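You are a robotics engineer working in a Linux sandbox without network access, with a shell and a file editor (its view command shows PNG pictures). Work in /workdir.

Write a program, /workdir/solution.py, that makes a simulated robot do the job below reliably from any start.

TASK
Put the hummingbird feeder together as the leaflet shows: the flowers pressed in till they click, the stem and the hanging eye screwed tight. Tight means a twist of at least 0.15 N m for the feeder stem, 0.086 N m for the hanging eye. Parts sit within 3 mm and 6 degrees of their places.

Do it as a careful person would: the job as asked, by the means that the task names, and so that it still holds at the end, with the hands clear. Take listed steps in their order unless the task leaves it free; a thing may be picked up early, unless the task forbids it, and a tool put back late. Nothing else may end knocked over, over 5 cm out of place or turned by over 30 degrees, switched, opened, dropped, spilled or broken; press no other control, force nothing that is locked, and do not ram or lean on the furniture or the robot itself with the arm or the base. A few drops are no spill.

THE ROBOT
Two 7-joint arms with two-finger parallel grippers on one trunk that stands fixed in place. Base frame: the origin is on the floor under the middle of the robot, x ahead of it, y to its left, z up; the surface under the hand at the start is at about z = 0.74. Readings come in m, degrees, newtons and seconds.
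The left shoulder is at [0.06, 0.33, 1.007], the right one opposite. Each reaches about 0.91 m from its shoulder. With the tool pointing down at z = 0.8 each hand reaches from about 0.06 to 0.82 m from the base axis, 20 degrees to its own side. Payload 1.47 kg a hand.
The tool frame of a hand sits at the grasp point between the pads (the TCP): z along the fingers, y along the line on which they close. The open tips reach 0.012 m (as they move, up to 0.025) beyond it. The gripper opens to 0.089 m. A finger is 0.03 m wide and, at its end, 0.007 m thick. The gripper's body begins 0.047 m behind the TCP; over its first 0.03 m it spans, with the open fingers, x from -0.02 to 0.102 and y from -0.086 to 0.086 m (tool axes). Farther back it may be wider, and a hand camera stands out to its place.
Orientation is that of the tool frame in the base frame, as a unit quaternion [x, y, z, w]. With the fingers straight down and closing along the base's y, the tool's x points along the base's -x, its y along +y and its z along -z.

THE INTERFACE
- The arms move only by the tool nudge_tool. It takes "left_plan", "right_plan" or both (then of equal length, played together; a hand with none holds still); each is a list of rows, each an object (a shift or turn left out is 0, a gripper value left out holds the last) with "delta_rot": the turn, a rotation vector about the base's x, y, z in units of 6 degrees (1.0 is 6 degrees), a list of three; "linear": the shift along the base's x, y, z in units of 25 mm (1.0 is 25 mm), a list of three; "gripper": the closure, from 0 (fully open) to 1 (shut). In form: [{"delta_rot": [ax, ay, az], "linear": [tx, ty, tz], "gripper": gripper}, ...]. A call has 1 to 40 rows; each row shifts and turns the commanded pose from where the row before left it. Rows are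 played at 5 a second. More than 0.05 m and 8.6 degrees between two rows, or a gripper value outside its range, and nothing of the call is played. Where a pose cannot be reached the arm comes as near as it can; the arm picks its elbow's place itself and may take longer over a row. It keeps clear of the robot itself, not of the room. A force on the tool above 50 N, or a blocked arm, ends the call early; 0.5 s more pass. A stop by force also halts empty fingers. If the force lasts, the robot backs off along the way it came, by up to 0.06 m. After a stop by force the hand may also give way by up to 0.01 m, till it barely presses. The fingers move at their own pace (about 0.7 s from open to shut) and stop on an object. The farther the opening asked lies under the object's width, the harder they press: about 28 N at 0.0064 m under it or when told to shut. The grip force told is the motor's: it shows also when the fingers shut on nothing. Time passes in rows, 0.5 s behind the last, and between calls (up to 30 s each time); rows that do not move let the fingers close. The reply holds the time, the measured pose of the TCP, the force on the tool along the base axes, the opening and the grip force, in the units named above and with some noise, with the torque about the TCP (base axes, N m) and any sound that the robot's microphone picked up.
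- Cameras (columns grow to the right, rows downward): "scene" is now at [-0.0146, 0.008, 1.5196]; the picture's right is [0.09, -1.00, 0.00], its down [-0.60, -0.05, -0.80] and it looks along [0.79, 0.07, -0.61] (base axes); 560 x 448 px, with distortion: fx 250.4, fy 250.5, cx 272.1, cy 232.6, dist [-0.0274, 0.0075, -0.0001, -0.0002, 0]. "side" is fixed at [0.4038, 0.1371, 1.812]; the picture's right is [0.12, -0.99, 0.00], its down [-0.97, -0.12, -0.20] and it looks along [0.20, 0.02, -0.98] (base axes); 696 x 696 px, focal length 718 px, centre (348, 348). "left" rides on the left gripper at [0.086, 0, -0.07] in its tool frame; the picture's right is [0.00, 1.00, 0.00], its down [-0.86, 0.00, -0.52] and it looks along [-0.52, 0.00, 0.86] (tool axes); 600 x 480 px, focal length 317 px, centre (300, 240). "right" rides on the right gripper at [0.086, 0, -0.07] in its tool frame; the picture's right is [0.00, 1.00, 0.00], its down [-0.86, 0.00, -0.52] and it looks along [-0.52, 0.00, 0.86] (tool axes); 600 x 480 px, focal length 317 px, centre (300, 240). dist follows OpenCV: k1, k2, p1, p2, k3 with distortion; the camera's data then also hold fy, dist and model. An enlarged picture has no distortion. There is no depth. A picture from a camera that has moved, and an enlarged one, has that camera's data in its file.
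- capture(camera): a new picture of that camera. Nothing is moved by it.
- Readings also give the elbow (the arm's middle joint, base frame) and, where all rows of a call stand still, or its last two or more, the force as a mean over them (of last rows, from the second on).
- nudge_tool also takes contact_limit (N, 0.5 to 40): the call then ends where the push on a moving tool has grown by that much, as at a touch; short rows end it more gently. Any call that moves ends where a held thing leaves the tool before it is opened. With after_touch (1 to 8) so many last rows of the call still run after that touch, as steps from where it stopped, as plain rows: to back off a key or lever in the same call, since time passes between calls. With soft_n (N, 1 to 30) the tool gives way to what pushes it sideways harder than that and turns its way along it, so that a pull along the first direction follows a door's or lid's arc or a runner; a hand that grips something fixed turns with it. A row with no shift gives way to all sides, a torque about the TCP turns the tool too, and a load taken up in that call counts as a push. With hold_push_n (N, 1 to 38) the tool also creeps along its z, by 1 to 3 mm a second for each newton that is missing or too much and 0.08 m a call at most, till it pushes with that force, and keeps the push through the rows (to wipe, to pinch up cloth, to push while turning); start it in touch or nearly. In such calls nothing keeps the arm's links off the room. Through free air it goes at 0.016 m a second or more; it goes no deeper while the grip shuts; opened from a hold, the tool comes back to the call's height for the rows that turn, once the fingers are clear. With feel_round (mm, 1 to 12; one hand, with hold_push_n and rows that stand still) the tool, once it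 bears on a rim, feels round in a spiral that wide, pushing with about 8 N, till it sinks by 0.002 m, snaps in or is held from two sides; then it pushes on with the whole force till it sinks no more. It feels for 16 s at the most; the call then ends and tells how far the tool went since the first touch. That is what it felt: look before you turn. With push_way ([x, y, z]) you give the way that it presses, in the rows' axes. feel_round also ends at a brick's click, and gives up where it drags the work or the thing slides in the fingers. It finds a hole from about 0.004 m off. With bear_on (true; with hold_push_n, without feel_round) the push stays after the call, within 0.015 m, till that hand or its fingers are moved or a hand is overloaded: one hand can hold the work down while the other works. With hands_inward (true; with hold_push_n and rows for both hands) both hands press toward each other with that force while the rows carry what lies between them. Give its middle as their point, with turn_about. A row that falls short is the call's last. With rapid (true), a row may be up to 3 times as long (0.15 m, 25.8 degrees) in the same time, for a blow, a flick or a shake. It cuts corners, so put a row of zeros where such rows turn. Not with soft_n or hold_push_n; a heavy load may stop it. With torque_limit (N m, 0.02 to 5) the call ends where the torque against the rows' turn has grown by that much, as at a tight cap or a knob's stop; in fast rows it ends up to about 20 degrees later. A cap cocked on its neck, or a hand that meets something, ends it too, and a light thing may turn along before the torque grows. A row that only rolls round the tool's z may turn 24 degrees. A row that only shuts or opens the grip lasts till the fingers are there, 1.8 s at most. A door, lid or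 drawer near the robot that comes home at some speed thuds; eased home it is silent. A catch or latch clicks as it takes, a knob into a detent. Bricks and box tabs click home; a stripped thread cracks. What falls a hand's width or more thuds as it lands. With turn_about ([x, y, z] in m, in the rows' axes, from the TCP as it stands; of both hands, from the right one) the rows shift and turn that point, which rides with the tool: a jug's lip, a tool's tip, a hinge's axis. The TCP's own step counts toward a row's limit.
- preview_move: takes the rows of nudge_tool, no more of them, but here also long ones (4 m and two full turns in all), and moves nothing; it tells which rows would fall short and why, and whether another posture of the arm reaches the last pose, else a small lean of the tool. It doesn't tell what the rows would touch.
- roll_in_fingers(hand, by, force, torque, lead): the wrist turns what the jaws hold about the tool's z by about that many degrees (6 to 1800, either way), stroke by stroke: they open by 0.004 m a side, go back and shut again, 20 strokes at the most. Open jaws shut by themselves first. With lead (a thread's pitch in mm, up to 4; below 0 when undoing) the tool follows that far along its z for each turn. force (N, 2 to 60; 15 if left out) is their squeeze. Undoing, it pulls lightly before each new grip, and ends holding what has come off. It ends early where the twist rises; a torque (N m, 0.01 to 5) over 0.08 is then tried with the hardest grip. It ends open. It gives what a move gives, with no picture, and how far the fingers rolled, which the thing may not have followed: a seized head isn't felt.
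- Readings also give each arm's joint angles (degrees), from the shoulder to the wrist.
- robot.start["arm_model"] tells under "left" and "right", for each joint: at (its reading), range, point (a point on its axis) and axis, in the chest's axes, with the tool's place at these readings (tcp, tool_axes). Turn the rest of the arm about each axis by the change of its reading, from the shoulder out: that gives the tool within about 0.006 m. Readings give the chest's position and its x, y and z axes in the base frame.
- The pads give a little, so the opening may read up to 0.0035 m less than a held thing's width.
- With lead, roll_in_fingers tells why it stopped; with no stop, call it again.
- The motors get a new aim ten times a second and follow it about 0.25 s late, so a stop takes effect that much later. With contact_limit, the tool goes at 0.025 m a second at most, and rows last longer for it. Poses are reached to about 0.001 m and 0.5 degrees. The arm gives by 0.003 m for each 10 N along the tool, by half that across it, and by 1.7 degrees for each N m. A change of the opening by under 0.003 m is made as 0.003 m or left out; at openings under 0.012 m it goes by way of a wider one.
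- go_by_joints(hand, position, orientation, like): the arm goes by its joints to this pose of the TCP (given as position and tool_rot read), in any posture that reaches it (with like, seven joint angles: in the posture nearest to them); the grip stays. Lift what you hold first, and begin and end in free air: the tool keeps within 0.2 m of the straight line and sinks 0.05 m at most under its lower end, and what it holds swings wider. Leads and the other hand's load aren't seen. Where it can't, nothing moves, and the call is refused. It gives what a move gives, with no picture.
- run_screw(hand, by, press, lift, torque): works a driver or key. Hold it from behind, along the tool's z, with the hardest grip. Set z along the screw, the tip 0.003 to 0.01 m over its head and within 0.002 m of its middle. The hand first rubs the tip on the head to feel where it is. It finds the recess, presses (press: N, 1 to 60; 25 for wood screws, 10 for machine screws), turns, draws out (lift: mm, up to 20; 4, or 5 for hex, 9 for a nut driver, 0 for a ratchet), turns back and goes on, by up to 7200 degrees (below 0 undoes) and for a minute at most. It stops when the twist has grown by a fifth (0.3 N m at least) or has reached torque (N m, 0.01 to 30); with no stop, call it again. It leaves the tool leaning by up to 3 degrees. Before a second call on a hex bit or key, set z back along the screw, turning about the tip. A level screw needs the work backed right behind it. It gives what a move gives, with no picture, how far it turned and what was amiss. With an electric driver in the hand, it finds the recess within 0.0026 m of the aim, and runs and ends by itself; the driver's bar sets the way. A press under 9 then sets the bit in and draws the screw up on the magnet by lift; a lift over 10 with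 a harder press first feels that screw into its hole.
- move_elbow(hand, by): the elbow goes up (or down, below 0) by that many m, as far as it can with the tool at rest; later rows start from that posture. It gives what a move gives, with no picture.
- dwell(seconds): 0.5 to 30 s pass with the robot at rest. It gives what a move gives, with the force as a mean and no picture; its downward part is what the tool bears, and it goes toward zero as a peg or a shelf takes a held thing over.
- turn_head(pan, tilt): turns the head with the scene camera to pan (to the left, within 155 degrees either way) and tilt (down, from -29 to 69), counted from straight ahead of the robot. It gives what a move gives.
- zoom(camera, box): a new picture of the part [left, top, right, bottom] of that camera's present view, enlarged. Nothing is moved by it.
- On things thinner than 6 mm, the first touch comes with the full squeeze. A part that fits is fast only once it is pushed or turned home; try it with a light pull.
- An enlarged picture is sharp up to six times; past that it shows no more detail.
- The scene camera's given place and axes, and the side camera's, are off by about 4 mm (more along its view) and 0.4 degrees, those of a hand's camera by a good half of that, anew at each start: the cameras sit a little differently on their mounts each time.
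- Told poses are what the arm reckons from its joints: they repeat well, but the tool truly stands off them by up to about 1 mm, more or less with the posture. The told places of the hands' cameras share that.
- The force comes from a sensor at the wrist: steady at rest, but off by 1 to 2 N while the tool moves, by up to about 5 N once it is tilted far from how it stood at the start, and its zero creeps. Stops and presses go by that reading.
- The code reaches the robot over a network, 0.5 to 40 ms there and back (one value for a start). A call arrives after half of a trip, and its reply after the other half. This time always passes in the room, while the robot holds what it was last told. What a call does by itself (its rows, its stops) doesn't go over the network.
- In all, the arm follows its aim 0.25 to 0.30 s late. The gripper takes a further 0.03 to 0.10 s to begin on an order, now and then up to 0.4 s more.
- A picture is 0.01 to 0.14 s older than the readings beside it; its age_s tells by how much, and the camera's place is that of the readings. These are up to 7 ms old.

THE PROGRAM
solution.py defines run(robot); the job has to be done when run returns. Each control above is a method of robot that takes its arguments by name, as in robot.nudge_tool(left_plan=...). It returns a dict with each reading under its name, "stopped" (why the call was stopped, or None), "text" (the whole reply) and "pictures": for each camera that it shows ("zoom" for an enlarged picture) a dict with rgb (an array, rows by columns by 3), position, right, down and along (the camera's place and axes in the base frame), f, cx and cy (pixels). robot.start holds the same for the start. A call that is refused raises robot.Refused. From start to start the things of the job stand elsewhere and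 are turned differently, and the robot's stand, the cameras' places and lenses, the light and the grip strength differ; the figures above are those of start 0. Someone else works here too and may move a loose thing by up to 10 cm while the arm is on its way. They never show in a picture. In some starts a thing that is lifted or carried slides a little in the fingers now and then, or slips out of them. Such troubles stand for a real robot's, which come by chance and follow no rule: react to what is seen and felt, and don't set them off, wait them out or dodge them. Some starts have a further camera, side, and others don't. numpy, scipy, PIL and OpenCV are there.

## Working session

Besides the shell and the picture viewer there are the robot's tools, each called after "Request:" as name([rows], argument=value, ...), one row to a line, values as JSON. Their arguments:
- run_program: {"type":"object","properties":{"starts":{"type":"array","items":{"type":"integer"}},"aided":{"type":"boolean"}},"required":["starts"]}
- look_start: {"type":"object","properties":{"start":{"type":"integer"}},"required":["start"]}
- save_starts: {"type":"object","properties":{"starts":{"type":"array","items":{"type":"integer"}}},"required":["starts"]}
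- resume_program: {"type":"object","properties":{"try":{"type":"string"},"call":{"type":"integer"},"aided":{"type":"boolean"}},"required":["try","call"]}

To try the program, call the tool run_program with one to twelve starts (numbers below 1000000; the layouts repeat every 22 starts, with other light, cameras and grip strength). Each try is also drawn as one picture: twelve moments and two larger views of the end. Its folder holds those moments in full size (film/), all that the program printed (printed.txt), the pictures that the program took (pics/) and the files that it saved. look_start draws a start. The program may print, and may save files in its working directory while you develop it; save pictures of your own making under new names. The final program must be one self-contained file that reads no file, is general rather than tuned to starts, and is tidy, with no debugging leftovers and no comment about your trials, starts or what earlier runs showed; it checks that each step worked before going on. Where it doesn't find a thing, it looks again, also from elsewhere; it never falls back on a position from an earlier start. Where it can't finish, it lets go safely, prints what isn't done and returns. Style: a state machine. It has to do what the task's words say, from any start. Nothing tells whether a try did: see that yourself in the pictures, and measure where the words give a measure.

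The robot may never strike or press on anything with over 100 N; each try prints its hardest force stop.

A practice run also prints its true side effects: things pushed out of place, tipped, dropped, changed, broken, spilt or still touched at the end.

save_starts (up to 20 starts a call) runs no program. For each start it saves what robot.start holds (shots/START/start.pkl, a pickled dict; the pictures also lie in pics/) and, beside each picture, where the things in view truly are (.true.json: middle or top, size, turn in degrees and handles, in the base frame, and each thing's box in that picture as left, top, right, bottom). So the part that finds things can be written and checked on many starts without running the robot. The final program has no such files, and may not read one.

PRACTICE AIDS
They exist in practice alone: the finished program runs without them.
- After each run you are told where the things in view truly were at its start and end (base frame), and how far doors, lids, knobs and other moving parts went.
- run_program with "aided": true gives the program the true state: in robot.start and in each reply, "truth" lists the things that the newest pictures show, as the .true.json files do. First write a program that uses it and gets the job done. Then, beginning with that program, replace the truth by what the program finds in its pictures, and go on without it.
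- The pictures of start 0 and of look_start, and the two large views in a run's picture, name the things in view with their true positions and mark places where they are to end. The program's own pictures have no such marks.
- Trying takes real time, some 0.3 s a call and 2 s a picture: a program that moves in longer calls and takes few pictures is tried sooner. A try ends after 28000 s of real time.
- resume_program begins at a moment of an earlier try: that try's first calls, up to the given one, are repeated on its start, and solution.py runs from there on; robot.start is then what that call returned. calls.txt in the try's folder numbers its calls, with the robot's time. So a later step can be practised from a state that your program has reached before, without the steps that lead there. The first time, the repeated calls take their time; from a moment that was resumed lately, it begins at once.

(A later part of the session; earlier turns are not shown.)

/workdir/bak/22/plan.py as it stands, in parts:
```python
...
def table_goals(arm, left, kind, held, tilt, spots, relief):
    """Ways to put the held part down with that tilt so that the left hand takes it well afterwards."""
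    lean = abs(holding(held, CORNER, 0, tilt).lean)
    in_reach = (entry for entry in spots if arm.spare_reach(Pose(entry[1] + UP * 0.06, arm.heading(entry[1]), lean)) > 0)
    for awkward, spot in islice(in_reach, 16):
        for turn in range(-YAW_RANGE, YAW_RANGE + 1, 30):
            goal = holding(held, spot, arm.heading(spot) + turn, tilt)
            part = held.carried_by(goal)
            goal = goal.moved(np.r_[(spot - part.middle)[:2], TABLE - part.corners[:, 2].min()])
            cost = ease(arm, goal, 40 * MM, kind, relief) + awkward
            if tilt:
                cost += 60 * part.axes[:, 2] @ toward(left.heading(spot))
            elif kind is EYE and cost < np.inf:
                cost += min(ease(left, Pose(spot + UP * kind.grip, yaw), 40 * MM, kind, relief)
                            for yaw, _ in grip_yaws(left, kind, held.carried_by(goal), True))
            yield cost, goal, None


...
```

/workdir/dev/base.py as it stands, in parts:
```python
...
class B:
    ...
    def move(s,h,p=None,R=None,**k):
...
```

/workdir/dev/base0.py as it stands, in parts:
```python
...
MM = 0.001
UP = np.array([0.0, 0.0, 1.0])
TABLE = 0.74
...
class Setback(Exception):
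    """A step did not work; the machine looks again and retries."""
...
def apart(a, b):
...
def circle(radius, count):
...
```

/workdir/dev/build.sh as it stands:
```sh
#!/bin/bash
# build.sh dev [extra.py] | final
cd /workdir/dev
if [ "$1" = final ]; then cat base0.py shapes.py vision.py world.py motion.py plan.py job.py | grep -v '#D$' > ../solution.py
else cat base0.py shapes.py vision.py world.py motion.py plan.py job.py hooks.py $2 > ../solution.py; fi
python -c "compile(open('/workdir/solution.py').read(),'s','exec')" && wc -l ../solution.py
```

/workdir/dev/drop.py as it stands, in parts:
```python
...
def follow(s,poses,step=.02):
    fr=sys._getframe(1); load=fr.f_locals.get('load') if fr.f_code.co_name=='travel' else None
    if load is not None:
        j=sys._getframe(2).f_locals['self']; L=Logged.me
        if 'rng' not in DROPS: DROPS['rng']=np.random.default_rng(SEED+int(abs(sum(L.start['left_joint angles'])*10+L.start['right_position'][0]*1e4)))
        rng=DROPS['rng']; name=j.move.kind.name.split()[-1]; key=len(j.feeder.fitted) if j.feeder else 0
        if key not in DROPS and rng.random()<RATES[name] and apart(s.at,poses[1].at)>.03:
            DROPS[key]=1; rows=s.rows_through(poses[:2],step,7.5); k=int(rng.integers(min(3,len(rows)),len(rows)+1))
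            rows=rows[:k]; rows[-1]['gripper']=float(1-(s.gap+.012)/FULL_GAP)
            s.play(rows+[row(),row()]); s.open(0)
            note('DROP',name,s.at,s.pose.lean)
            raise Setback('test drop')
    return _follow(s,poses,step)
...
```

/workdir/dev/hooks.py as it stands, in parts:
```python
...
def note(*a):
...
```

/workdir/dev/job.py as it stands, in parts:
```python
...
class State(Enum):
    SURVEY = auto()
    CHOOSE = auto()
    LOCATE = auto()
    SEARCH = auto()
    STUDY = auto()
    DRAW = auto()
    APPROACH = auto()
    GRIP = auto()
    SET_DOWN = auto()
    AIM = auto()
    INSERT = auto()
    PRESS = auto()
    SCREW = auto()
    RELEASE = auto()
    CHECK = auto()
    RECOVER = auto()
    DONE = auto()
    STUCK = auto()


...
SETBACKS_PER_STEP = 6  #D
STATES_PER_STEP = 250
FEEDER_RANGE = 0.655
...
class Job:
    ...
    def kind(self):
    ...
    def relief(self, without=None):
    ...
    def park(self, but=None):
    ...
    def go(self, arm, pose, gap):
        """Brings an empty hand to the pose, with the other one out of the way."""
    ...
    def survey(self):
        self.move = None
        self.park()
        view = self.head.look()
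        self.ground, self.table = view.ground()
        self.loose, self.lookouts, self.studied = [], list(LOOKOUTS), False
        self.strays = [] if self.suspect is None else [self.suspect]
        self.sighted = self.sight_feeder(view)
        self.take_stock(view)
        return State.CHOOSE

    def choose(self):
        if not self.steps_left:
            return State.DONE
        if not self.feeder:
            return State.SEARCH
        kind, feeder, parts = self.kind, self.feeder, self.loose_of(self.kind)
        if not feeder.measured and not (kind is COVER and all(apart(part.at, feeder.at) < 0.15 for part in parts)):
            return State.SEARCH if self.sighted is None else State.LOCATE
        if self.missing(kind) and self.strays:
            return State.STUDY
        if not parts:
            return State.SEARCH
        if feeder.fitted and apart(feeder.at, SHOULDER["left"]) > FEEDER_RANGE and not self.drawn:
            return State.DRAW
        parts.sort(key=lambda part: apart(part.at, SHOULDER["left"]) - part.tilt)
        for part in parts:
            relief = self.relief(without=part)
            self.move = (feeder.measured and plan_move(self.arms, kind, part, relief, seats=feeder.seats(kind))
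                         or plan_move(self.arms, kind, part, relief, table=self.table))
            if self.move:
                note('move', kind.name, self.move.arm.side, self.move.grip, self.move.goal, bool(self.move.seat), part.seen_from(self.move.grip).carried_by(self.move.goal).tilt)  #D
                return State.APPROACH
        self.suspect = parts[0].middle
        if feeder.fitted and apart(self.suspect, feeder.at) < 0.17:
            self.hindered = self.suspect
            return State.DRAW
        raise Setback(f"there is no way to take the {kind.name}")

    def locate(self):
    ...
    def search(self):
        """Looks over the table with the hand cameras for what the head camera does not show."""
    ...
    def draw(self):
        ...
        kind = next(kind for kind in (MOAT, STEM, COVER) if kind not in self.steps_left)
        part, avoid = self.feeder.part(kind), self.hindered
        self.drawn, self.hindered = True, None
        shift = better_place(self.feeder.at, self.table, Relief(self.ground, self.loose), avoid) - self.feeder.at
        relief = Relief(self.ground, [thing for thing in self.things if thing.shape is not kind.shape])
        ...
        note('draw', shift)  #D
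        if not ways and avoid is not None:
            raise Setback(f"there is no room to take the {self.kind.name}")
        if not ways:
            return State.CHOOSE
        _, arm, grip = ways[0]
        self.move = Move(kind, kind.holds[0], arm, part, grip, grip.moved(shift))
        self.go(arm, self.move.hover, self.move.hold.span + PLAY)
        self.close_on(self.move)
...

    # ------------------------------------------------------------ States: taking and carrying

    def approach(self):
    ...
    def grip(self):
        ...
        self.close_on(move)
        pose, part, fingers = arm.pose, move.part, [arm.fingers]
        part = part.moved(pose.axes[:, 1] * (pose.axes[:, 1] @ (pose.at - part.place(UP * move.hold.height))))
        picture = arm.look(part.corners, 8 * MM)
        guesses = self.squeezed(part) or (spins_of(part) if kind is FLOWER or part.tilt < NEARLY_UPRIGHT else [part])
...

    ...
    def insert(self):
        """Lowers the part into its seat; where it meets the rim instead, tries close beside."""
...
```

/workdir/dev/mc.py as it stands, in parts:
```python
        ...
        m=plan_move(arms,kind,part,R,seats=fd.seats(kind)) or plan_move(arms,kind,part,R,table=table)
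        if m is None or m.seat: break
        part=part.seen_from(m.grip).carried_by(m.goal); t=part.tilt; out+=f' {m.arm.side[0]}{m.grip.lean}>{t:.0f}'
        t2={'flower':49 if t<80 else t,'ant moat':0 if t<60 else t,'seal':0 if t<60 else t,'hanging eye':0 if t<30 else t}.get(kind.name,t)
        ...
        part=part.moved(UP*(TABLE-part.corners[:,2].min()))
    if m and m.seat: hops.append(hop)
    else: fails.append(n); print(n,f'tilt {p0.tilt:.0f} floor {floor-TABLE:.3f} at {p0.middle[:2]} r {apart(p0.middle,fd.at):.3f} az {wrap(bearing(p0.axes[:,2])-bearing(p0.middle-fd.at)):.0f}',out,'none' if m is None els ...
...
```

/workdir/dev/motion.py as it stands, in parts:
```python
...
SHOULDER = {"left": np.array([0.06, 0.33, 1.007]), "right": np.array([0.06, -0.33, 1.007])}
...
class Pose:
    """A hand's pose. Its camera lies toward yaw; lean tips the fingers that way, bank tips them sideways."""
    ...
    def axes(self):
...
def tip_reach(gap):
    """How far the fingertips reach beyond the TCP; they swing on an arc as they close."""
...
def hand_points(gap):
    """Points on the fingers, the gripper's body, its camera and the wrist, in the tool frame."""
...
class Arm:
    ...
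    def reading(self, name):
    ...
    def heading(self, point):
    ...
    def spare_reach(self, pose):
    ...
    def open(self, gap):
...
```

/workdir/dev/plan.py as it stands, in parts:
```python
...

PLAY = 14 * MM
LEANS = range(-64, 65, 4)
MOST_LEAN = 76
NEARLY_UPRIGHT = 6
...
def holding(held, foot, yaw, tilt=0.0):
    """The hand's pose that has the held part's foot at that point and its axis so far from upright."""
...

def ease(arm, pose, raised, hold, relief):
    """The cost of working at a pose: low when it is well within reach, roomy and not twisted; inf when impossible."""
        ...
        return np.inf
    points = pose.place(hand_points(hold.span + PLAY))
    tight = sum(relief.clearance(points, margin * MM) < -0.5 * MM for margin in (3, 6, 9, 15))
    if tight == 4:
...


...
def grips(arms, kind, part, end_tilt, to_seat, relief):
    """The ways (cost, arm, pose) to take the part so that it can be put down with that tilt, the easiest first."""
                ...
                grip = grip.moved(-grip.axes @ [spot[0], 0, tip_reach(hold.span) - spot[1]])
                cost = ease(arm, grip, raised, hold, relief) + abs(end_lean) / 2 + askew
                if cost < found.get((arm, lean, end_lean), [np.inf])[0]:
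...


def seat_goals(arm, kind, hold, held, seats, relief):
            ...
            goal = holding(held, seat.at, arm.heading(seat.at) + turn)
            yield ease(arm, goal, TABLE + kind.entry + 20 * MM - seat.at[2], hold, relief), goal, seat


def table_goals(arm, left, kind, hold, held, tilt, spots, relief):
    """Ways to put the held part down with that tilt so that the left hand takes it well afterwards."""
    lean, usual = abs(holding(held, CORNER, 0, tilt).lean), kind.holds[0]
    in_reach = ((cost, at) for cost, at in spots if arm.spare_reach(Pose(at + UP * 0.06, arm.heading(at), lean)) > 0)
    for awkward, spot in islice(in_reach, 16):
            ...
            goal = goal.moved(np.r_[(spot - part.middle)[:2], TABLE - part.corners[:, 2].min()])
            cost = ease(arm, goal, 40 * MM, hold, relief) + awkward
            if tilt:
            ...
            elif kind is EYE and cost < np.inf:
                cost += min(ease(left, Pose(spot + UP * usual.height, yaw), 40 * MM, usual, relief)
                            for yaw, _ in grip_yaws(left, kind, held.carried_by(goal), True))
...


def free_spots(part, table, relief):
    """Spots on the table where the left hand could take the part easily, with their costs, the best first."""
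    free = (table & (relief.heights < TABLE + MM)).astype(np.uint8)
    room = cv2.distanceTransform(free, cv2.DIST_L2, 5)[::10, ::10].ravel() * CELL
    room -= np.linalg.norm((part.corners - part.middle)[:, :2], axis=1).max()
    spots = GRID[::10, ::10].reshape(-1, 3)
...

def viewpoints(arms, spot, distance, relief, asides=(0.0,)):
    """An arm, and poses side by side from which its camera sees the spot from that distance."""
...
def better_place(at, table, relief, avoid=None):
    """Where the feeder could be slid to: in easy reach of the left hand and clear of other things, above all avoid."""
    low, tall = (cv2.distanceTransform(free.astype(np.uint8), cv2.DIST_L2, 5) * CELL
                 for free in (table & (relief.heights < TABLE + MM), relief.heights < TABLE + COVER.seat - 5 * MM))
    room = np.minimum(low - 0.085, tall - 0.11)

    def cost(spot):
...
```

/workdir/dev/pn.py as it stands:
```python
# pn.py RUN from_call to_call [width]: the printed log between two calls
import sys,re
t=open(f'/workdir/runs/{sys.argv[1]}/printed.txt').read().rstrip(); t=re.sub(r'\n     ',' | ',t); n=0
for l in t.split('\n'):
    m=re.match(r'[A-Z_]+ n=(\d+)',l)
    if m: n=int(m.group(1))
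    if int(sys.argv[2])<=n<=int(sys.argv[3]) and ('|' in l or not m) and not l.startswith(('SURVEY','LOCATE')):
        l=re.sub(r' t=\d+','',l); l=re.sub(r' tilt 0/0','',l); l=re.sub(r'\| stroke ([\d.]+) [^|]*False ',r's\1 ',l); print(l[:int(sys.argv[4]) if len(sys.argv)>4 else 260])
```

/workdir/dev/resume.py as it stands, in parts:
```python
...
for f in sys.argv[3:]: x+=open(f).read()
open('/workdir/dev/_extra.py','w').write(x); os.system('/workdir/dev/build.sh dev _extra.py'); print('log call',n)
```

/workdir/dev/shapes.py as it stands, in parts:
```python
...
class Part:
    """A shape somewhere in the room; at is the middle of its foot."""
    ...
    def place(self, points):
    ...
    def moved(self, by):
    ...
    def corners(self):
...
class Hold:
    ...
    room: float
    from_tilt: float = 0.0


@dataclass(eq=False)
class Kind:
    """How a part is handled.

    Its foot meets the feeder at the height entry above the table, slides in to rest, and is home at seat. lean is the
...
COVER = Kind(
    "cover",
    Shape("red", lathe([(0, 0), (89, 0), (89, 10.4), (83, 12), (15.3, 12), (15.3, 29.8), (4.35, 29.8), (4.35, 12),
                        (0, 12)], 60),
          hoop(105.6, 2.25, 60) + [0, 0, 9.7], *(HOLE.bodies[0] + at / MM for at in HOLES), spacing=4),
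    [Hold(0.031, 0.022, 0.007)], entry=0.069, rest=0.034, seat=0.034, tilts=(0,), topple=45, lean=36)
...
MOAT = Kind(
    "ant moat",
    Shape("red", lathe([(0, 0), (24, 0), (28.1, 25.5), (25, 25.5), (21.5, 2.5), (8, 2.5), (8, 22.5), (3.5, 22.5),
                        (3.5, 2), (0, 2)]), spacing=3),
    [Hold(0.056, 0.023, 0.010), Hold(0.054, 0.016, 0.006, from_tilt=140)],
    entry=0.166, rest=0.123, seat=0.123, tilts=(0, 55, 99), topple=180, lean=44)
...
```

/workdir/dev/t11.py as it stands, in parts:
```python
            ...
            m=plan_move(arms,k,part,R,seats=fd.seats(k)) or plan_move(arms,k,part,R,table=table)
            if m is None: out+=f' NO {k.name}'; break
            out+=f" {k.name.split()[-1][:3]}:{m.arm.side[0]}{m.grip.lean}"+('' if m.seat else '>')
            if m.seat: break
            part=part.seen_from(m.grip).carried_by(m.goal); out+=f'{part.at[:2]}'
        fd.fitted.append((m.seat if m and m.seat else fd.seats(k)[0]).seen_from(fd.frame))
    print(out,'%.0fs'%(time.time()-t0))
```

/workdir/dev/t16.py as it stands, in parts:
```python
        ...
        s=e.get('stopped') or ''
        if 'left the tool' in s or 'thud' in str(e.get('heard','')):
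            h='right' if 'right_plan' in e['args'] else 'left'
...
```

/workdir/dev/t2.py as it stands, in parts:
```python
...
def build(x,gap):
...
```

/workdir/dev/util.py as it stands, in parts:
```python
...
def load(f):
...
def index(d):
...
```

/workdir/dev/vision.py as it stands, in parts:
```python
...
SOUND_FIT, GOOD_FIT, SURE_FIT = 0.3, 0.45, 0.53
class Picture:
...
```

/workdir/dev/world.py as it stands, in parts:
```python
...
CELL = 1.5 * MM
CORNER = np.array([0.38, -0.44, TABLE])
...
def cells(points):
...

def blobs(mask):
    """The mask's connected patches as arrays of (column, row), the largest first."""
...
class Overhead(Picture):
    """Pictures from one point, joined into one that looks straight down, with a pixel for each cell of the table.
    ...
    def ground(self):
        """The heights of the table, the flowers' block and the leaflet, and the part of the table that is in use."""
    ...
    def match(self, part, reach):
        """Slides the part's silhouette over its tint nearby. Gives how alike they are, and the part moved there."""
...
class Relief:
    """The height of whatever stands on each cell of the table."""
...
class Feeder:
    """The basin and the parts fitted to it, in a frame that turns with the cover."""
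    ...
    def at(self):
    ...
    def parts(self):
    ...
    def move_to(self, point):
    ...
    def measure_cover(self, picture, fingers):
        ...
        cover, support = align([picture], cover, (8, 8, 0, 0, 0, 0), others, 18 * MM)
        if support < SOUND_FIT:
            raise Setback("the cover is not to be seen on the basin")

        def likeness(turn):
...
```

```bash
cd /workdir; cat > dev/t15.py <<'E'
import mc
from mc import *
I=[e for e in index('runs/025_start5') if e['camera']=='scene' and e['n']>400][:2]
V=Overhead([Picture(load(e['file'])) for e in I]); ground,table=V.ground(); fd=Feeder(np.array([.645,.17,.74]))
for g in (ground,np.full_like(ground,TABLE)):
  R=Relief(g,fd.parts)
  for x in (.86,.87,.878,.89,.9):
    p=Part(MOAT.shape,np.array([x,.003,.74])); G=grips(arms,MOAT,p,0,False,R); print(x,len(G),[(round(c),a.side,q.lean,round(a.spare_reach(q),3)) for c,a,q in G[:3]])
print([round(float(ground[cells(np.array([x,.003,0]))])-TABLE,3) for x in np.arange(.86,1,.01)])
L=pickle.load(open('runs/025_start5/log.pkl','rb'))
for e in L:
    if e['call']=='preview_move' and e['n']>400: print(e['n'],e['text'][:300])
E
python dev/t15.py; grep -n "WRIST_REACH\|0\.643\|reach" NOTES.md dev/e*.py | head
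```

```text
0.86 11 [(74, 'left', 44, 0.001), (78, 'left', 48, 0.006), (79, 'right', 48, 0.003)]
0.87 7 [(86, 'left', 52, 0.001), (90, 'left', 56, 0.005), (91, 'right', 56, 0.003)]
0.878 0 []
0.89 0 []
0.9 0 []
0.86 11 [(74, 'left', 44, 0.001), (78, 'left', 48, 0.006), (79, 'right', 48, 0.003)]
0.87 7 [(86, 'left', 52, 0.001), (90, 'left', 56, 0.005), (91, 'right', 56, 0.003)]
0.878 0 []
0.89 0 []
0.9 0 []
[0.0, 0.0, 0.0, 0.0, 0.0, 0.0, 0.0, 0.0, 0.058, 0.1, 0.142, 0.178, 0.22, 0.262, 0.298]
dev/e7.py:24:                line+=f" {reach_left('left',p)*1e3:5.0f}{'!' if 'short' in r['text'] else ' '}"
```

```bash
cd /workdir; cat > dev/ed.py <<'E'
def sub(f,a,b,n=1):
    p='/workdir/dev/'+f; s=open(p).read(); assert s.count(a)==n,(f,a,s.count(a)); open(p,'w').write(s.replace(a,b))
E
python - <<'E'
import sys; sys.path.insert(0,'/workdir/dev')
from ed import sub
sub('plan.py',"def ease(arm, pose, raised, hold, relief):","def ease(arm, pose, raised, gap, relief):")
sub('plan.py',"pose.place(hand_points(hold.span + PLAY))","pose.place(hand_points(gap))")
sub('plan.py',"raised, hold, relief) +","raised, hold.gap, relief) +")
sub('plan.py',"seat.at[2], hold, relief)","seat.at[2], hold.gap, relief)")
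sub('plan.py',"40 * MM, hold, relief)","40 * MM, hold.gap, relief)")
sub('plan.py',"40 * MM, usual, relief)","40 * MM, usual.gap, relief)")
sub('plan.py',"PLAY = 14 * MM\n","")
sub('plan.py',"    lean, usual = abs(holding(held, CORNER, 0, tilt).lean), kind.holds[0]\n","    lean = abs(holding(held, CORNER, 0, tilt).lean)\n")
sub('plan.py',"UP * usual.height, yaw), 40 * MM, usual.gap,","UP * hold.height, yaw), 40 * MM, hold.gap,")
sub('shapes.py',"""    from_tilt: float = 0.0

""","""    from_tilt: float = 0.0

    @property
    def gap(self):
        return self.span + 14 * MM

""")
sub('job.py',"self.move.hold.span + PLAY","self.move.hold.gap")
sub('job.py',"move.hold.span + PLAY","move.hold.gap",2)
sub('plan.py',"def viewpoints(","""def distance_within(mask):
    return cv2.distanceTransform(mask.astype(np.uint8), cv2.DIST_L2, 5) * CELL


def plan_drag(arms, part, table, relief):
    \"\"\"An arm, a pose with its shut fingertips on the part, and a shift toward free space within reach; or None.\"\"\"
    body = part.corners
    free = table & (relief.heights < body[:, 2].min() + 3 * MM)
    room = np.minimum(distance_within(free), 0.035) - 4 * distance_within(~free)
    top = body[body[:, 2] > body[:, 2].max() - 0.5 * MM].mean(axis=0)

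    def cost(shift):
        far = min(apart(top + shift, shoulder) for shoulder in SHOULDER.values())
        return max(far, 0.66) / 3 - room[cells(body + np.linspace(0, 1, 6)[:, None, None] * shift)].mean()

    for shift in sorted(circle(0.05, 24), key=cost)[:6]:
        ways = []
        for arm, turn, lean in product(arms, range(-90, 91, 30), LEANS[::2]):
            pose = Pose(top, arm.heading(top) + turn, lean)
            pose = pose.moved(-pose.axes @ [-13 * MM * np.sign(lean), 0, tip_reach(0) - MM])
            ways.append((sum(ease(arm, one, 20 * MM, 0, relief) for one in (pose, pose.moved(shift))), arm, pose))
        effort, arm, pose = min(ways, key=first)
        if effort < np.inf:
            return arm, pose, shift
    return None


def viewpoints(""")
sub('plan.py',"""    free = (table & (relief.heights < TABLE + MM)).astype(np.uint8)
    room = cv2.distanceTransform(free, cv2.DIST_L2, 5)[::10, ::10].ravel() * CELL
""","""    room = distance_within(table & (relief.heights < TABLE + MM))[::10, ::10].ravel()
""")
sub('plan.py',"""    low, tall = (cv2.distanceTransform(free.astype(np.uint8), cv2.DIST_L2, 5) * CELL
                 for free in (table & (relief.heights < TABLE + MM), relief.heights < TABLE + COVER.seat - 5 * MM))
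    room = np.minimum(low - 0.085, tall - 0.11)
""","""    room = np.minimum(distance_within(table & (relief.heights < TABLE + MM)) - 0.085,
                      distance_within(relief.heights < TABLE + COVER.seat - 5 * MM) - 0.11)
""")
sub('plan.py',"""def distance_within(mask):
    return cv2.distanceTransform(mask.astype(np.uint8), cv2.DIST_L2, 5) * CELL


""","")
sub('world.py',"def blobs(mask):","""def distance_within(mask):
    return cv2.distanceTransform(mask.astype(np.uint8), cv2.DIST_L2, 5) * CELL


def blobs(mask):""")
sub('job.py',"    DRAW = auto()\n","    DRAW = auto()\n    DRAG = auto()\n")
sub('job.py',"""        self.suspect = parts[0].middle
        if feeder.fitted and apart(self.suspect, feeder.at) < 0.17:
            self.hindered = self.suspect
            return State.DRAW
        raise Setback(f"there is no way to take the {kind.name}")
""","""        self.hindered, self.suspect = parts[0], parts[0].middle
        beside = feeder.fitted and 0.085 < apart(self.suspect, feeder.at) < 0.17
        return State.DRAW if beside and not self.drawn else State.DRAG
""")
sub('job.py',"""        part, avoid = self.feeder.part(kind), self.hindered
        self.drawn, self.hindered = True, None
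""","""        part, avoid, self.drawn = self.feeder.part(kind), self.hindered and self.hindered.middle, True
""")
sub('job.py',"""        if not ways and avoid is not None:
            raise Setback(f"there is no room to take the {self.kind.name}")
""","")
sub('job.py',"""        self.move = None
        self.park()
""","""        self.move = self.hindered = None
        self.park()
""")
sub('job.py',"""    # ------------------------------------------------------------ States: taking and carrying
""","""    def drag(self):
        \"\"\"Draws a part that cannot be gripped as it lies into the open, under the shut fingertips.\"\"\"
        self.drawn = False
        plan = plan_drag(self.arms, self.hindered, self.table, self.relief(without=self.hindered))
        if not plan:
            raise Setback(f"there is no way to take the {self.kind.name}")
        arm, pose, shift = plan
        note('drag', arm.side, pose, shift)  #D
        self.go(arm, pose.moved(UP * 20 * MM), 0)
        if not arm.shift(-UP * 27 * MM, 1.5 * MM, contact_limit=2.5)["stopped"]:
            raise Setback(f"the fingertips did not meet the {self.kind.name}")
        note('touch', (arm.at - pose.at) / MM, arm.reading('contact_force'))  #D
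        arm.shift(shift, 3 * MM, contact_limit=8)
        note('dragged', (arm.at - pose.at) / MM, arm.reading('contact_force'))  #D
        self.suspect = self.suspect + (arm.at - pose.at) * [0.7, 0.7, 0]
        arm.shift(UP * 20 * MM, 4 * MM)
        return State.SURVEY

    # ------------------------------------------------------------ States: taking and carrying
""")
sub('job.py',"""        pose, part, fingers = arm.pose, move.part, [arm.fingers]
        part = part.moved(pose.axes[:, 1] * (pose.axes[:, 1] @ (pose.at - part.place(UP * move.hold.height))))
        picture""","""        pose, fingers = arm.pose, [arm.fingers]
        off_centre = pose.axes[:, 1] @ (move.part.place(UP * move.hold.height) - pose.at)
        part = expected = move.part.moved(-off_centre * pose.axes[:, 1])
        picture""")
sub('job.py',"""        if support < SOUND_FIT:
            raise Setback(f"the {kind.name} is not between the fingers")
""","""        if support < GOOD_FIT and not move.seat and expected.tilt > NEARLY_UPRIGHT:
            part = expected
        elif support < SOUND_FIT:
            raise Setback(f"the {kind.name} is not between the fingers")
""")
sub('mc.py',"""        if m is None or m.seat: break
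""","""        if m is None:
            if 0.085<apart(part.middle,fd.at)<.17 and 'W' not in out[-2:]:
                fd.move_to(better_place(fd.at,table,Relief(ground,loose+[part]),part.middle)); R=Relief(ground,loose+fd.parts); out+=' W'; continue
            d=plan_drag(arms,part,table,R)
            if d is None:
                out+=' -'
                if out.endswith('W -') and out.count('W')<2: continue
                break
            part=part.moved(d[2]); part=part.moved(UP*(R.heights[cells(part.middle)]-part.corners[:,2].min())); out+=' D'; continue
        if m.seat: break
""")
sub('mc.py',"if m and m.seat: hops.append(hop)","if m and m.seat: hops.append(hop); print(out,end=';') if 'D' in out or 'W' in out else 0")
E
grep -n PLAY dev/{shapes,plan,job,motion}.py; (for k in "flower 72" "seal 36"; do python dev/mc.py $k; done > v/a.txt 2>&1 &  (python dev/mc.py stem 36; python dev/mc.py moat 36;python dev/mc.py eye 36) > v/b.txt 2>&1; wait); cat v/a.txt v/b.txt
```

```text
 W r4>49; W D l-4>49; D W D; D; W r64>90 l12>49; W D l12>49; D r-8>49; D W l20>49; D r8>49; D l12>49; D D; W l28>49; W D; W D r0>49;flower fails 0 hops [16 19 31  6] 124s
 D r0>55; W l4>55; D D r12>55; D r-8>55;seal fails 0 hops [ 2 28  5  1] 57s
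 W D l48>0; W D W D W l-36>0;6 tilt 90 floor 0.000 at [0.78 0.  ] r 0.193 az -3  - none
 W l-40>0; D l40>90 l60>0; D l32>90 l44>0; D W D W l40>0; W D r48>90 l60>0; W l40>0; D W D W l-36>90 l60>0; W D W l-36>0; W l40>0;stem fails 1 hops [ 0 15 12  3  2  1  2] 65s
 W r16>55; W l32>55; D D l52>99 r-12>55; D r16>55; W l-28>0; D r32>55;ant moat fails 0 hops [15 14  6  0  1] 56s
 D r28>104 r56>14; D W D r28>104 r56>14; D D r48>14; D r64>14; W r56>14; D D r48>14; D D l40>14; D D r0>104 r56>14;hanging eye fails 0 hops [ 0 17 13  4  1  1] 71s
```

```bash
cd /workdir; cat > dev/sb.py <<'E'
# sb.py RUNPREFIX: one line for each step that had trouble
import sys,glob,re
for d in sorted(glob.glob(f'/workdir/runs/{sys.argv[1]}*')):
    print('==',d[14:]); st=''; toks=[]; bad=False; L=open(d+'/printed.txt').read().split('\n'); n0='0'
    def flush(end):
        global toks,bad,n0
        if bad or 'Not' in end: t=' '.join(toks); print(f' n{n0}-{st}',t if len(t)<700 else t[:450]+' ... '+t[-200:],'=>',end)
        toks=[]; bad=False; n0=st
    for i,l in enumerate(L):
        l=l.strip(); m=re.match(r'([A-Z_]+) n=(\d+)',l)
        if m:
            st=m.group(2)
            if m.group(1) in('DRAW','DRAG','SEARCH'): toks.append(m.group(1)+'@'+st)
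        elif l.startswith('Setback'):
            bad=True
            if 'test drop' not in l: toks.append('!'+('SLIP' if 'left the tool' in l else re.sub(r'\b(the|is|in|it|was|to|on|their)\b ?','',l[11:]).replace(' ','_')[:34])+'@'+st)
        elif l.startswith('LANDED'): toks.append('['+re.sub(r'[()]|0(?=\.)','',l[7:l.index('feeder')]).strip()+']')
        elif l.startswith('DROP'): toks.append('DROP:'+l.split()[1])
        elif l.startswith('study'):
            m=re.search(r'\] ([\d.]+) .*tilt (\d+)/(\d+)',l); toks.append(f's{m.group(1)[1:4]}:{m.group(2)}/{m.group(3)}' if m else 's?')
        elif l.startswith('move'):
            m=re.search(r'(left|right) <.*? l(-?\d+)> <.*> (\w+) ([\d.]+)',l); t=f"{m.group(1)[0]}{m.group(2)}>"+('seat' if m.group(3)=='True' else f'{float(m.group(4)):.0f}')
            if not toks or toks[-1]!=t: toks.append(t)
        elif l.startswith('check') and not L[i+1].startswith('Setback'): flush('ok')
        elif re.match('Not done|The feeder|.*Error',l): flush(l[:60]); print('  ',l[:100]) if 'Not' not in l else 0
E
sed -i '/^SETBACKS_PER_STEP = 6  #D/c\SETBACKS_PER_STEP = 9  #D' dev/job.py; sed -i 's/^STATES_PER_STEP = 250/STATES_PER_STEP = 250\nSTATES_PER_STEP = 130  #D/' dev/job.py
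sed -i 's/^RATES=.*/RATES=dict(cover=.6,flower=.25,stem=.7,moat=.8,seal=.8,eye=.8)/; s/^SEED=1/SEED=2/' dev/drop.py
python dev/sb.py 025_start8; dev/build.sh dev drop.py
```

```text
== 025_start8
 n0-75 l0>seat DROP:cover [.684 .407 .755 0] l0>seat => ok
 n157-212 l4>seat l0>seat DROP:flower [.630 -.133 .773 90] l8>seat => ok
 n212-316 l12>seat !APPROACH:_flower_not_as_seen@218 s.58:0/0 r20>seat !GRIP:_fingers_met_something_way_fl@247 s.72:2/0 r20>seat !GRIP:_fingers_met_something_way_fl@272 s.67:2/0 r16>seat => ok
 n316-399 l8>seat !APPROACH:_flower_not_as_seen@322 s.86:90/90 r-16>49 s.63:50/50 r-24>seat => ok
 n399-577 l20>0 l0>seat DROP:stem [.750 .291 .752 90] s.85:90/90 l-12>90 s.79:90/90 l60>0 l0>seat => ok
 n577-648 r20>seat !APPROACH:_ant_moat_not_as_seen@583 l8>seat DROP:moat [.541 .075 .753 0] l0>seat => ok
 n648-724 r0>0 DROP:seal [.717 -.151 .744 0] r0>0 l0>seat => ok
 n724-872 r20>0 DROP:eye [.739 -.104 .764 0] r4>0 r0>0 l0>seat => ok
   The feeder is assembled.
1750 ../solution.py
```

Request:
run_program(starts=[7,10,11,13,14,15], aided=true)

```text
start 7: the program ran to its end; ended at 1699 s after 1137 calls; force stops 0; side effects: none; picture: runs/026_start7/film.png
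truly, at the start (base frame, m): feeder basin middle [0.689, 0.142, 0.778], turned -80.0 degrees; feeder cover middle [0.765, 0.401, 0.755], turned -113.0 degrees; ant moat middle [0.804, -0.074, 0.753], turned -65.0 degrees; moat seal middle [0.739, -0.148, 0.744], turned -61.0 degrees; feeder flower middle [0.606, -0.035, 0.757], turned -116.0 degrees; feeder flower middle [0.577, -0.092, 0.757], turned -116.0 degrees; feeder flower middle [0.549, -0.15, 0.757], turned -116.0 degrees; feeder flower middle [0.663, -0.064, 0.757], turned -116.0 degrees; feeder flower middle [0.634, -0.121, 0.757], turned -116.0 degrees; feeder flower middle [0.606, -0.178, 0.757], turned -116.0 degrees; feeder stem middle [0.865, 0.067, 0.791], turned -111.0 degrees; hanging eye middle [0.897, -0.142, 0.764], turned -107.0 degrees; flower block middle [0.606, -0.107, 0.749], turned -116.0 degrees
truly, at the end (base frame, m): feeder basin middle [0.658, 0.226, 0.778], turned -82.0 degrees; feeder cover middle [0.657, 0.226, 0.789], turned -132.0 degrees; ant moat middle [0.658, 0.226, 0.876], turned -43.0 degrees; moat seal middle [0.658, 0.226, 0.89], turned 57.0 degrees; feeder flower middle [0.712, 0.214, 0.785], turned 3.0 degrees; feeder flower middle [0.603, 0.237, 0.785], turned -133.0 degrees; feeder flower middle [0.695, 0.267, 0.785], turned 157.0 degrees; feeder flower middle [0.64, 0.279, 0.785], turned -48.0 degrees; feeder flower middle [0.675, 0.172, 0.785], turned -131.0 degrees; feeder flower middle [0.62, 0.184, 0.785], turned -53.0 degrees; feeder stem middle [0.658, 0.226, 0.855], turned -41.0 degrees; hanging eye middle [0.658, 0.226, 0.918], turned 60.0 degrees; flower block middle [0.606, -0.106, 0.749], turned -116.0 degrees

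start 10: the program ran to its end; ended at 1563 s after 1070 calls; force stops 0; side effects: none; picture: runs/026_start10/film.png
truly, at the start (base frame, m): feeder basin middle [0.713, 0.169, 0.778], turned -90.0 degrees; feeder cover middle [0.705, 0.383, 0.755], turned -90.0 degrees; ant moat middle [0.816, -0.102, 0.753], turned -91.0 degrees; moat seal middle [0.745, -0.139, 0.744], turned -90.0 degrees; feeder flower middle [0.564, -0.017, 0.757], turned -64.0 degrees; feeder flower middle [0.593, -0.074, 0.757], turned -64.0 degrees; feeder flower middle [0.621, -0.132, 0.757], turned -64.0 degrees; feeder flower middle [0.622, 0.011, 0.757], turned -64.0 degrees; feeder flower middle [0.65, -0.046, 0.757], turned -64.0 degrees; feeder flower middle [0.679, -0.103, 0.757], turned -64.0 degrees; feeder stem middle [0.806, 0.05, 0.791], turned -65.0 degrees; hanging eye middle [0.796, -0.24, 0.764], turned -96.0 degrees; flower block middle [0.621, -0.06, 0.749], turned -64.0 degrees
truly, at the end (base frame, m): feeder basin middle [0.608, 0.151, 0.778], turned -120.0 degrees; feeder cover middle [0.607, 0.151, 0.789], turned 172.0 degrees; ant moat middle [0.608, 0.152, 0.876], turned -40.0 degrees; moat seal middle [0.608, 0.151, 0.89], turned -68.0 degrees; feeder flower middle [0.662, 0.143, 0.785], turned -87.0 degrees; feeder flower middle [0.572, 0.107, 0.785], turned -14.0 degrees; feeder flower middle [0.642, 0.195, 0.785], turned -117.0 degrees; feeder flower middle [0.587, 0.203, 0.785], turned -63.0 degrees; feeder flower middle [0.552, 0.159, 0.785], turned -64.0 degrees; feeder flower middle [0.628, 0.099, 0.785], turned -91.0 degrees; feeder stem middle [0.608, 0.151, 0.855], turned -139.0 degrees; hanging eye middle [0.608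, 0.151, 0.918], turned 59.0 degrees

start 11: the program ran to its end; ended at 1272 s after 919 calls; force stops 0; side effects: none; picture: runs/026_start11/film.png
truly, at the start (base frame, m): feeder basin middle [0.68, 0.16, 0.778], turned -69.0 degrees; feeder cover middle [0.704, 0.42, 0.755], turned -105.0 degrees; ant moat middle [0.766, -0.085, 0.753], turned -92.0 degrees; moat seal middle [0.67, -0.221, 0.744], turned -117.0 degrees; feeder flower middle [0.557, -0.03, 0.757], turned -74.0 degrees; feeder flower middle [0.574, -0.092, 0.757], turned -74.0 degrees; feeder flower middle [0.592, -0.153, 0.757], turned -74.0 degrees; feeder flower middle [0.619, -0.013, 0.757], turned -74.0 degrees; feeder flower middle [0.636, -0.074, 0.757], turned -74.0 degrees; feeder flower middle [0.653, -0.136, 0.757], turned -74.0 degrees; feeder stem middle [0.832, 0.014, 0.791], turned -62.0 degrees; hanging eye middle [0.834, -0.058, 0.764], turned -72.0 degrees; flower block middle [0.605, -0.083, 0.749], turned -74.0 degrees
truly, at the end (base frame, m): feeder basin middle [0.648, 0.35, 0.778], turned -135.0 degrees; feeder cover middle [0.648, 0.351, 0.789], turned 165.0 degrees; ant moat middle [0.648, 0.351, 0.876], turned -81.0 degrees; moat seal middle [0.648, 0.351, 0.89], turned 6.0 degrees; feeder flower middle [0.634, 0.405, 0.785], turned -84.0 degrees; feeder flower middle [0.702, 0.336, 0.785], turned -84.0 degrees; feeder flower middle [0.688, 0.39, 0.785], turned -37.0 degrees; feeder flower middle [0.608, 0.311, 0.785], turned -145.0 degrees; feeder flower middle [0.594, 0.366, 0.785], turned 157.0 degrees; feeder flower middle [0.662, 0.297, 0.785], turned 129.0 degrees; feeder stem middle [0.648, 0.35, 0.855], turned -58.0 degrees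; hanging eye middle [0.648, 0.35, 0.918], turned 73.0 degrees

start 13: the program ran to its end; ended at 1269 s after 785 calls; force stops 0; side effects: none; picture: runs/026_start13/film.png
truly, at the start (base frame, m): feeder basin middle [0.66, 0.169, 0.778], turned -90.0 degrees; feeder cover middle [0.667, 0.421, 0.755], turned -95.0 degrees; ant moat middle [0.757, -0.037, 0.753], turned -75.0 degrees; moat seal middle [0.747, -0.149, 0.744], turned -89.0 degrees; feeder flower middle [0.611, -0.022, 0.757], turned -109.0 degrees; feeder flower middle [0.59, -0.083, 0.757], turned -109.0 degrees; feeder flower middle [0.57, -0.143, 0.757], turned -109.0 degrees; feeder flower middle [0.671, -0.043, 0.757], turned -109.0 degrees; feeder flower middle [0.651, -0.103, 0.757], turned -109.0 degrees; feeder flower middle [0.63, -0.164, 0.757], turned -109.0 degrees; feeder stem middle [0.746, 0.048, 0.791], turned -101.0 degrees; hanging eye middle [0.827, -0.23, 0.764], turned -63.0 degrees; flower block middle [0.621, -0.093, 0.749], turned -109.0 degrees
truly, at the end (base frame, m): feeder basin middle [0.651, 0.21, 0.778], turned -94.0 degrees; feeder cover middle [0.651, 0.211, 0.789], turned -98.0 degrees; ant moat middle [0.766, -0.033, 0.753], turned -76.0 degrees; moat seal middle [0.747, -0.149, 0.744], turned -89.0 degrees; feeder flower middle [0.607, 0.246, 0.785], turned -66.0 degrees; feeder flower middle [0.695, 0.177, 0.785], turned -109.0 degrees; feeder flower middle [0.599, 0.19, 0.785], turned -16.0 degrees; feeder flower middle [0.703, 0.232, 0.785], turned -76.0 degrees; feeder flower middle [0.659, 0.267, 0.785], turned -44.0 degrees; feeder flower middle [0.643, 0.156, 0.785], turned 145.0 degrees; feeder stem middle [0.605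, 0.416, 0.752], turned 158.0 degrees; hanging eye middle [0.827, -0.23, 0.764], turned -63.0 degrees

start 14: the program ran to its end; ended at 909 s after 549 calls; force stops 0; side effects: none; picture: runs/026_start14/film.png
truly, at the start (base frame, m): feeder basin middle [0.646, 0.142, 0.778], turned -73.0 degrees; feeder cover middle [0.659, 0.409, 0.755], turned -103.0 degrees; ant moat middle [0.802, -0.086, 0.753], turned -85.0 degrees; moat seal middle [0.751, -0.205, 0.744], turned -126.0 degrees; feeder flower middle [0.609, -0.044, 0.757], turned -107.0 degrees; feeder flower middle [0.591, -0.105, 0.757], turned -107.0 degrees; feeder flower middle [0.573, -0.167, 0.757], turned -107.0 degrees; feeder flower middle [0.67, -0.062, 0.757], turned -107.0 degrees; feeder flower middle [0.652, -0.123, 0.757], turned -107.0 degrees; feeder flower middle [0.634, -0.185, 0.757], turned -107.0 degrees; feeder stem middle [0.802, -0.002, 0.791], turned -59.0 degrees; hanging eye middle [0.817, -0.183, 0.764], turned -74.0 degrees; flower block middle [0.621, -0.114, 0.749], turned -107.0 degrees
truly, at the end (base frame, m): feeder basin middle [0.646, 0.141, 0.778], turned -73.0 degrees; feeder cover middle [0.647, 0.14, 0.789], turned -132.0 degrees; ant moat middle [0.802, -0.086, 0.753], turned -85.0 degrees; moat seal middle [0.751, -0.205, 0.744], turned -126.0 degrees; feeder flower middle [0.609, 0.099, 0.785], turned -97.0 degrees; feeder flower middle [0.702, 0.128, 0.785], turned -86.0 degrees; feeder flower middle [0.63, 0.194, 0.785], turned -107.0 degrees; feeder flower middle [0.592, 0.152, 0.785], turned -63.0 degrees; feeder flower middle [0.664, 0.087, 0.785], turned -76.0 degrees; feeder flower middle [0.685, 0.182, 0.785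], turned -63.0 degrees; feeder stem middle [0.74, -0.081, 0.752], turned -175.0 degrees; hanging eye middle [0.817, -0.183, 0.764], turned -74.0 degrees

start 15: the program ran to its end; ended at 1019 s after 743 calls; force stops 0; side effects: none; picture: runs/026_start15/film.png
truly, at the start (base frame, m): feeder basin middle [0.666, 0.157, 0.778], turned -113.0 degrees; feeder cover middle [0.707, 0.444, 0.755], turned -110.0 degrees; ant moat middle [0.747, -0.015, 0.753], turned -114.0 degrees; moat seal middle [0.729, -0.177, 0.744], turned -61.0 degrees; feeder flower middle [0.566, -0.05, 0.757], turned -89.0 degrees; feeder flower middle [0.567, -0.114, 0.757], turned -89.0 degrees; feeder flower middle [0.568, -0.178, 0.757], turned -89.0 degrees; feeder flower middle [0.63, -0.049, 0.757], turned -89.0 degrees; feeder flower middle [0.631, -0.113, 0.757], turned -89.0 degrees; feeder flower middle [0.632, -0.177, 0.757], turned -89.0 degrees; feeder stem middle [0.827, 0.114, 0.791], turned -102.0 degrees; hanging eye middle [0.831, -0.153, 0.764], turned -67.0 degrees; flower block middle [0.599, -0.114, 0.749], turned -89.0 degrees
truly, at the end (base frame, m): feeder basin middle [0.661, 0.159, 0.778], turned 164.0 degrees; feeder cover middle [0.661, 0.16, 0.789], turned 139.0 degrees; ant moat middle [0.662, 0.159, 0.876], turned -106.0 degrees; moat seal middle [0.661, 0.159, 0.89], turned -85.0 degrees; feeder flower middle [0.651, 0.104, 0.785], turned -106.0 degrees; feeder flower middle [0.672, 0.214, 0.785], turned -146.0 degrees; feeder flower middle [0.704, 0.123, 0.785], turned -63.0 degrees; feeder flower middle [0.608, 0.141, 0.785], turned 127.0 degrees; feeder flower middle [0.619, 0.196, 0.785], turned -108.0 degrees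; feeder flower middle [0.714, 0.178, 0.785], turned 144.0 degrees; feeder stem middle [0.661, 0.159, 0.855], turned 9.0 degrees; hanging eye middle [0.661, 0.159, 0.918], turned 62.0 degrees; flower block middle [0.599, -0.114, 0.749], turned -89.0 degrees
```

```bash
cd /workdir; python dev/sb.py 026
```

```text
== 026_start10
 n0-121 l0>seat DROP:cover [.705 .251 .791 24] s.85:23/24 l12>0 !SLIP@42 s.81:23/24 l-16>0 l0>seat => ok
 n207-311 l0>seat DROP:flower [.638 .119 .797 180] s.66:179/180 l60>90 s.82:89/90 l28>49 s.69:50/50 l48>seat => ok
 n339-468 l4>seat DROP:flower [.704 -.050 .749 49] s.93:49/49 r0>49 s.71:50/50 l24>seat !CHECK:_flower_not_its_seat@428 s.65:2/0 l16>seat => ok
 n468-651 l24>0 DROP:stem [.751 .256 .752 90] s.90:90/90 DRAW@503 s.79:89/90 l0>90 s.84:90/90 l60>0 l0>seat => ok
 n651-705 r20>seat DROP:moat [.861 -.084 .753 0] r36>seat => ok
 n705-885 r0>0 DROP:seal [.690 -.138 .744 0] SEARCH@732 s.35:50/0 SEARCH@738 s.09:80/0 SEARCH@747 s.12:60/0 SEARCH@753 s.00:46/0 s.20:49/0 SEARCH@763 SEARCH@766 s.00:74/0 s.00:71/0 s.03:4/0 s.00:74/0 SEARCH@785 !SEARCH:_seal_nowhere_be_seen@785 s.35:58/0 SEARCH@797 s.00:47/0 s.00:66/0 s.23:94/0 s.74:3/0 r-20>0 !APPROACH:_seal_not_as_seen@820 s.86:1/0 r20>0 l0>seat => ok
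 n885-1065 r8>0 DROP:eye [.711 -.206 .764 0] SEARCH@915 SEARCH@918 SEARCH@922 SEARCH@925 SEARCH@927 SEARCH@930 SEARCH@933 !SEARCH:_basin_nowhere_be_seen@933 r0>0 SEARCH@969 SEARCH@971 SEARCH@975 SEARCH@978 SEARCH@980 SEARCH@983 SEARCH@986 !SEARCH:_hanging_eye_nowhere_be_see@986 l0>seat => ok
   The feeder is assembled.
== 026_start11
 n45-163 l0>seat DROP:flower [.555 .021 .751 180] s.62:179/180 l64>90 s.79:89/90 l12>49 s.68:51/50 l32>seat => ok
 n281-418 l16>seat DROP:flower [.626 -.046 .769 180] l0>seat !APPROACH:_flower_not_as_seen@316 s.69:180/180 r64>90 s.81:90/90 l16>49 s.76:50/50 l28>seat => ok
 n418-594 l32>0 DROP:stem [.595 .099 .752 91] s.87:91/91 DRAW@453 s.80:91/90 l36>0 l0>seat => ok
 n594-675 l28>seat DROP:moat [.686 .162 .753 0] DRAW@622 s.90:0/0 l0>seat => ok
 n675-914 r0>0 DROP:seal [.665 -.204 .744 0] r0>0 l0>seat !CHECK:_seal_not_its_seat@759 s.77:5/0 r28>0 l0>seat DROP:eye [.686 .140 .764 0] l0>seat => ok
   The feeder is assembled.
== 026_start13
 n0-119 l0>seat DROP:cover [.665 .260 .787 19] l0>0 !APPROACH:_left_hand_fell_short_of_@36 l0>0 !APPROACH:_left_hand_fell_short_of_@45 s.80:22/21 l16>0 l0>seat => ok
 n213-279 l4>seat DROP:flower [] l0>seat => ok
 n306-419 l12>seat DROP:flower [.630 -.033 .767 49] l4>seat !APPROACH:_flower_not_as_seen@336 s.80:49/49 r0>49 s.71:50/49 l36>seat => ok
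 n419-782 l8>0 DROP:stem [.712 -.014 .762 79] !STUDY:_right_hand_fell_short_of_it@450 s.82:79/79 DRAG@466 s.77:77/79 DRAG@478 s.83:78/79 DRAG@490 s.76:89/90 DRAG@502 s.73:89/90 DRAW@515 s.72:89/90 DRAG@542 s.78:89/90 l0>90 !SLIP@573 s.32:88/90 SEARCH@590 s.79:89/90 DRAG@596 s.78:89/90 DRAG@609 s.81:89/90 DRAG@622 s.78:89/90 DRAG@635 s.77:89/90 DRAG@648 s.79:89/90 DRAG@661 s.73:89/90 l40>90 s.74:89/90 DRAG@699 s.77:89/90 DRAG@712 s.79:89/90 DRAG@725 s.78:89/90 DRAG@738 s.77:89/90 DRAG@751 s.76:89/90 DRAG@764 s.75:89/90 DRAG@777 => Not done: stem, ant moat, seal, hanging eye
== 026_start14
 n0-65 l0>seat DROP:cover [.658 .373 .755 0] l0>seat => ok
 n232-546 l24>0 DROP:stem [.740 -.079 .752 90] s.80:90/90 DRAG@272 s.83:89/90 DRAG@285 s.86:89/90 DRAG@298 s.82:89/90 DRAG@311 s.84:89/90 DRAG@324 s.85:89/90 DRAG@337 s.83:89/90 DRAG@350 s.83:89/90 DRAG@363 s.87:89/90 DRAG@376 s.84:89/90 DRAG@389 s.87:90/90 DRAG@402 s.86:89/90 DRAG@415 s.85:89/90 DRAG@428 s.81:89/90 DRAG@441 s.84:89/90 DRAG@454 !STUDY:_right_hand_fell_short_of_it@462 !STUDY:_right_hand_fell_short_of_it@474 !STUDY:_right_hand_fell_short_of_it@485 !STUDY:_right_hand_fell_short_of_it@496 !STUDY:_right_hand_fell_short_of_it@507 !STUDY:_right_hand_fell_short_of_it@518 !STUDY:_right_hand_fell_short_of_it@529 s.88:89/90 DRAG@544 !DRAG:_right_hand_fell_short_of_its@544 => Not done: stem, ant moat, seal, hanging eye
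== 026_start15
 n0-79 !LOCATE:_basin's_post_not_where_@6 !LOCATE:_basin's_post_not_where_@14 l0>seat DROP:cover [.697 .408 .755 0] l0>seat => ok
 n235-452 l24>0 DROP:stem [.860 .228 .752 90] l16>0 !APPROACH:_stem_not_as_seen@270 s.79:89/90 l28>90 s.86:89/90 l0>90 s.83:90/90 l56>0 l0>seat => ok
 n452-519 l12>seat DROP:moat [.775 .005 .753 0] l20>seat => ok
 n519-597 r0>0 DROP:seal [.688 -.102 .744 180] r0>0 l0>seat => ok
 n597-738 r20>0 DROP:eye [.673 -.047 .764 0] r0>0 l0>seat => ok
   The feeder is assembled.
== 026_start7
 n0-66 l0>seat DROP:cover [.751 .356 .755 0] l0>seat => ok
 n66-132 DRAW@71 l0>seat DROP:flower [.704 .158 .786 0] s.77:2/0 l0>seat => ok
 n132-189 l0>seat DROP:flower [] s.90:1/0 l0>seat => ok
 n189-318 l0>seat DROP:flower [.616 -.081 .769 180] l4>seat !APPROACH:_flower_not_as_seen@222 s.69:180/180 r64>90 s.83:90/90 l16>49 s.78:50/50 l28>seat => ok
 n318-633 r4>seat DROP:flower [.627 .012 .751 180] s.38:119/180 l8>seat !SLIP@370 s.61:180/180 s.66:180/180 l64>90 s.91:90/90 s.68:180/180 r64>90 !SET_DOWN:_right_hand_fell_short_of@437 s.65:179/180 s.17:47/180 s.84:90/90 l64>90 s.77:90/90 s.80:90/90 r64>49 s.76:50/50 s.49:3/90 r12>49 s.77:50/50 s.37:94/90 s.82:90/90 r8>49 s.70:50/50 s.06:116/50 s.81:50/50 l32>seat => ok
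 n695-823 l36>0 DROP:stem [.875 .063 .791 0] l40>0 l0>seat => ok
 n823-882 r20>seat DROP:moat [.843 -.096 .753 0] r28>seat => ok
 n882-967 r0>0 DROP:seal [.635 -.054 .762 0] DRAG@909 !DRAG:_there_no_way_take_seal@909 s.88:3/0 r0>0 l0>seat => ok
 n967-1132 r48>0 DROP:eye [.627 .031 .748 104] l0>0 !APPROACH:_hanging_eye_not_as_seen@996 s.72:103/104 DRAW@1015 s.80:104/104 l40>14 s.82:0/0 l0>seat => ok
   The feeder is assembled.
```

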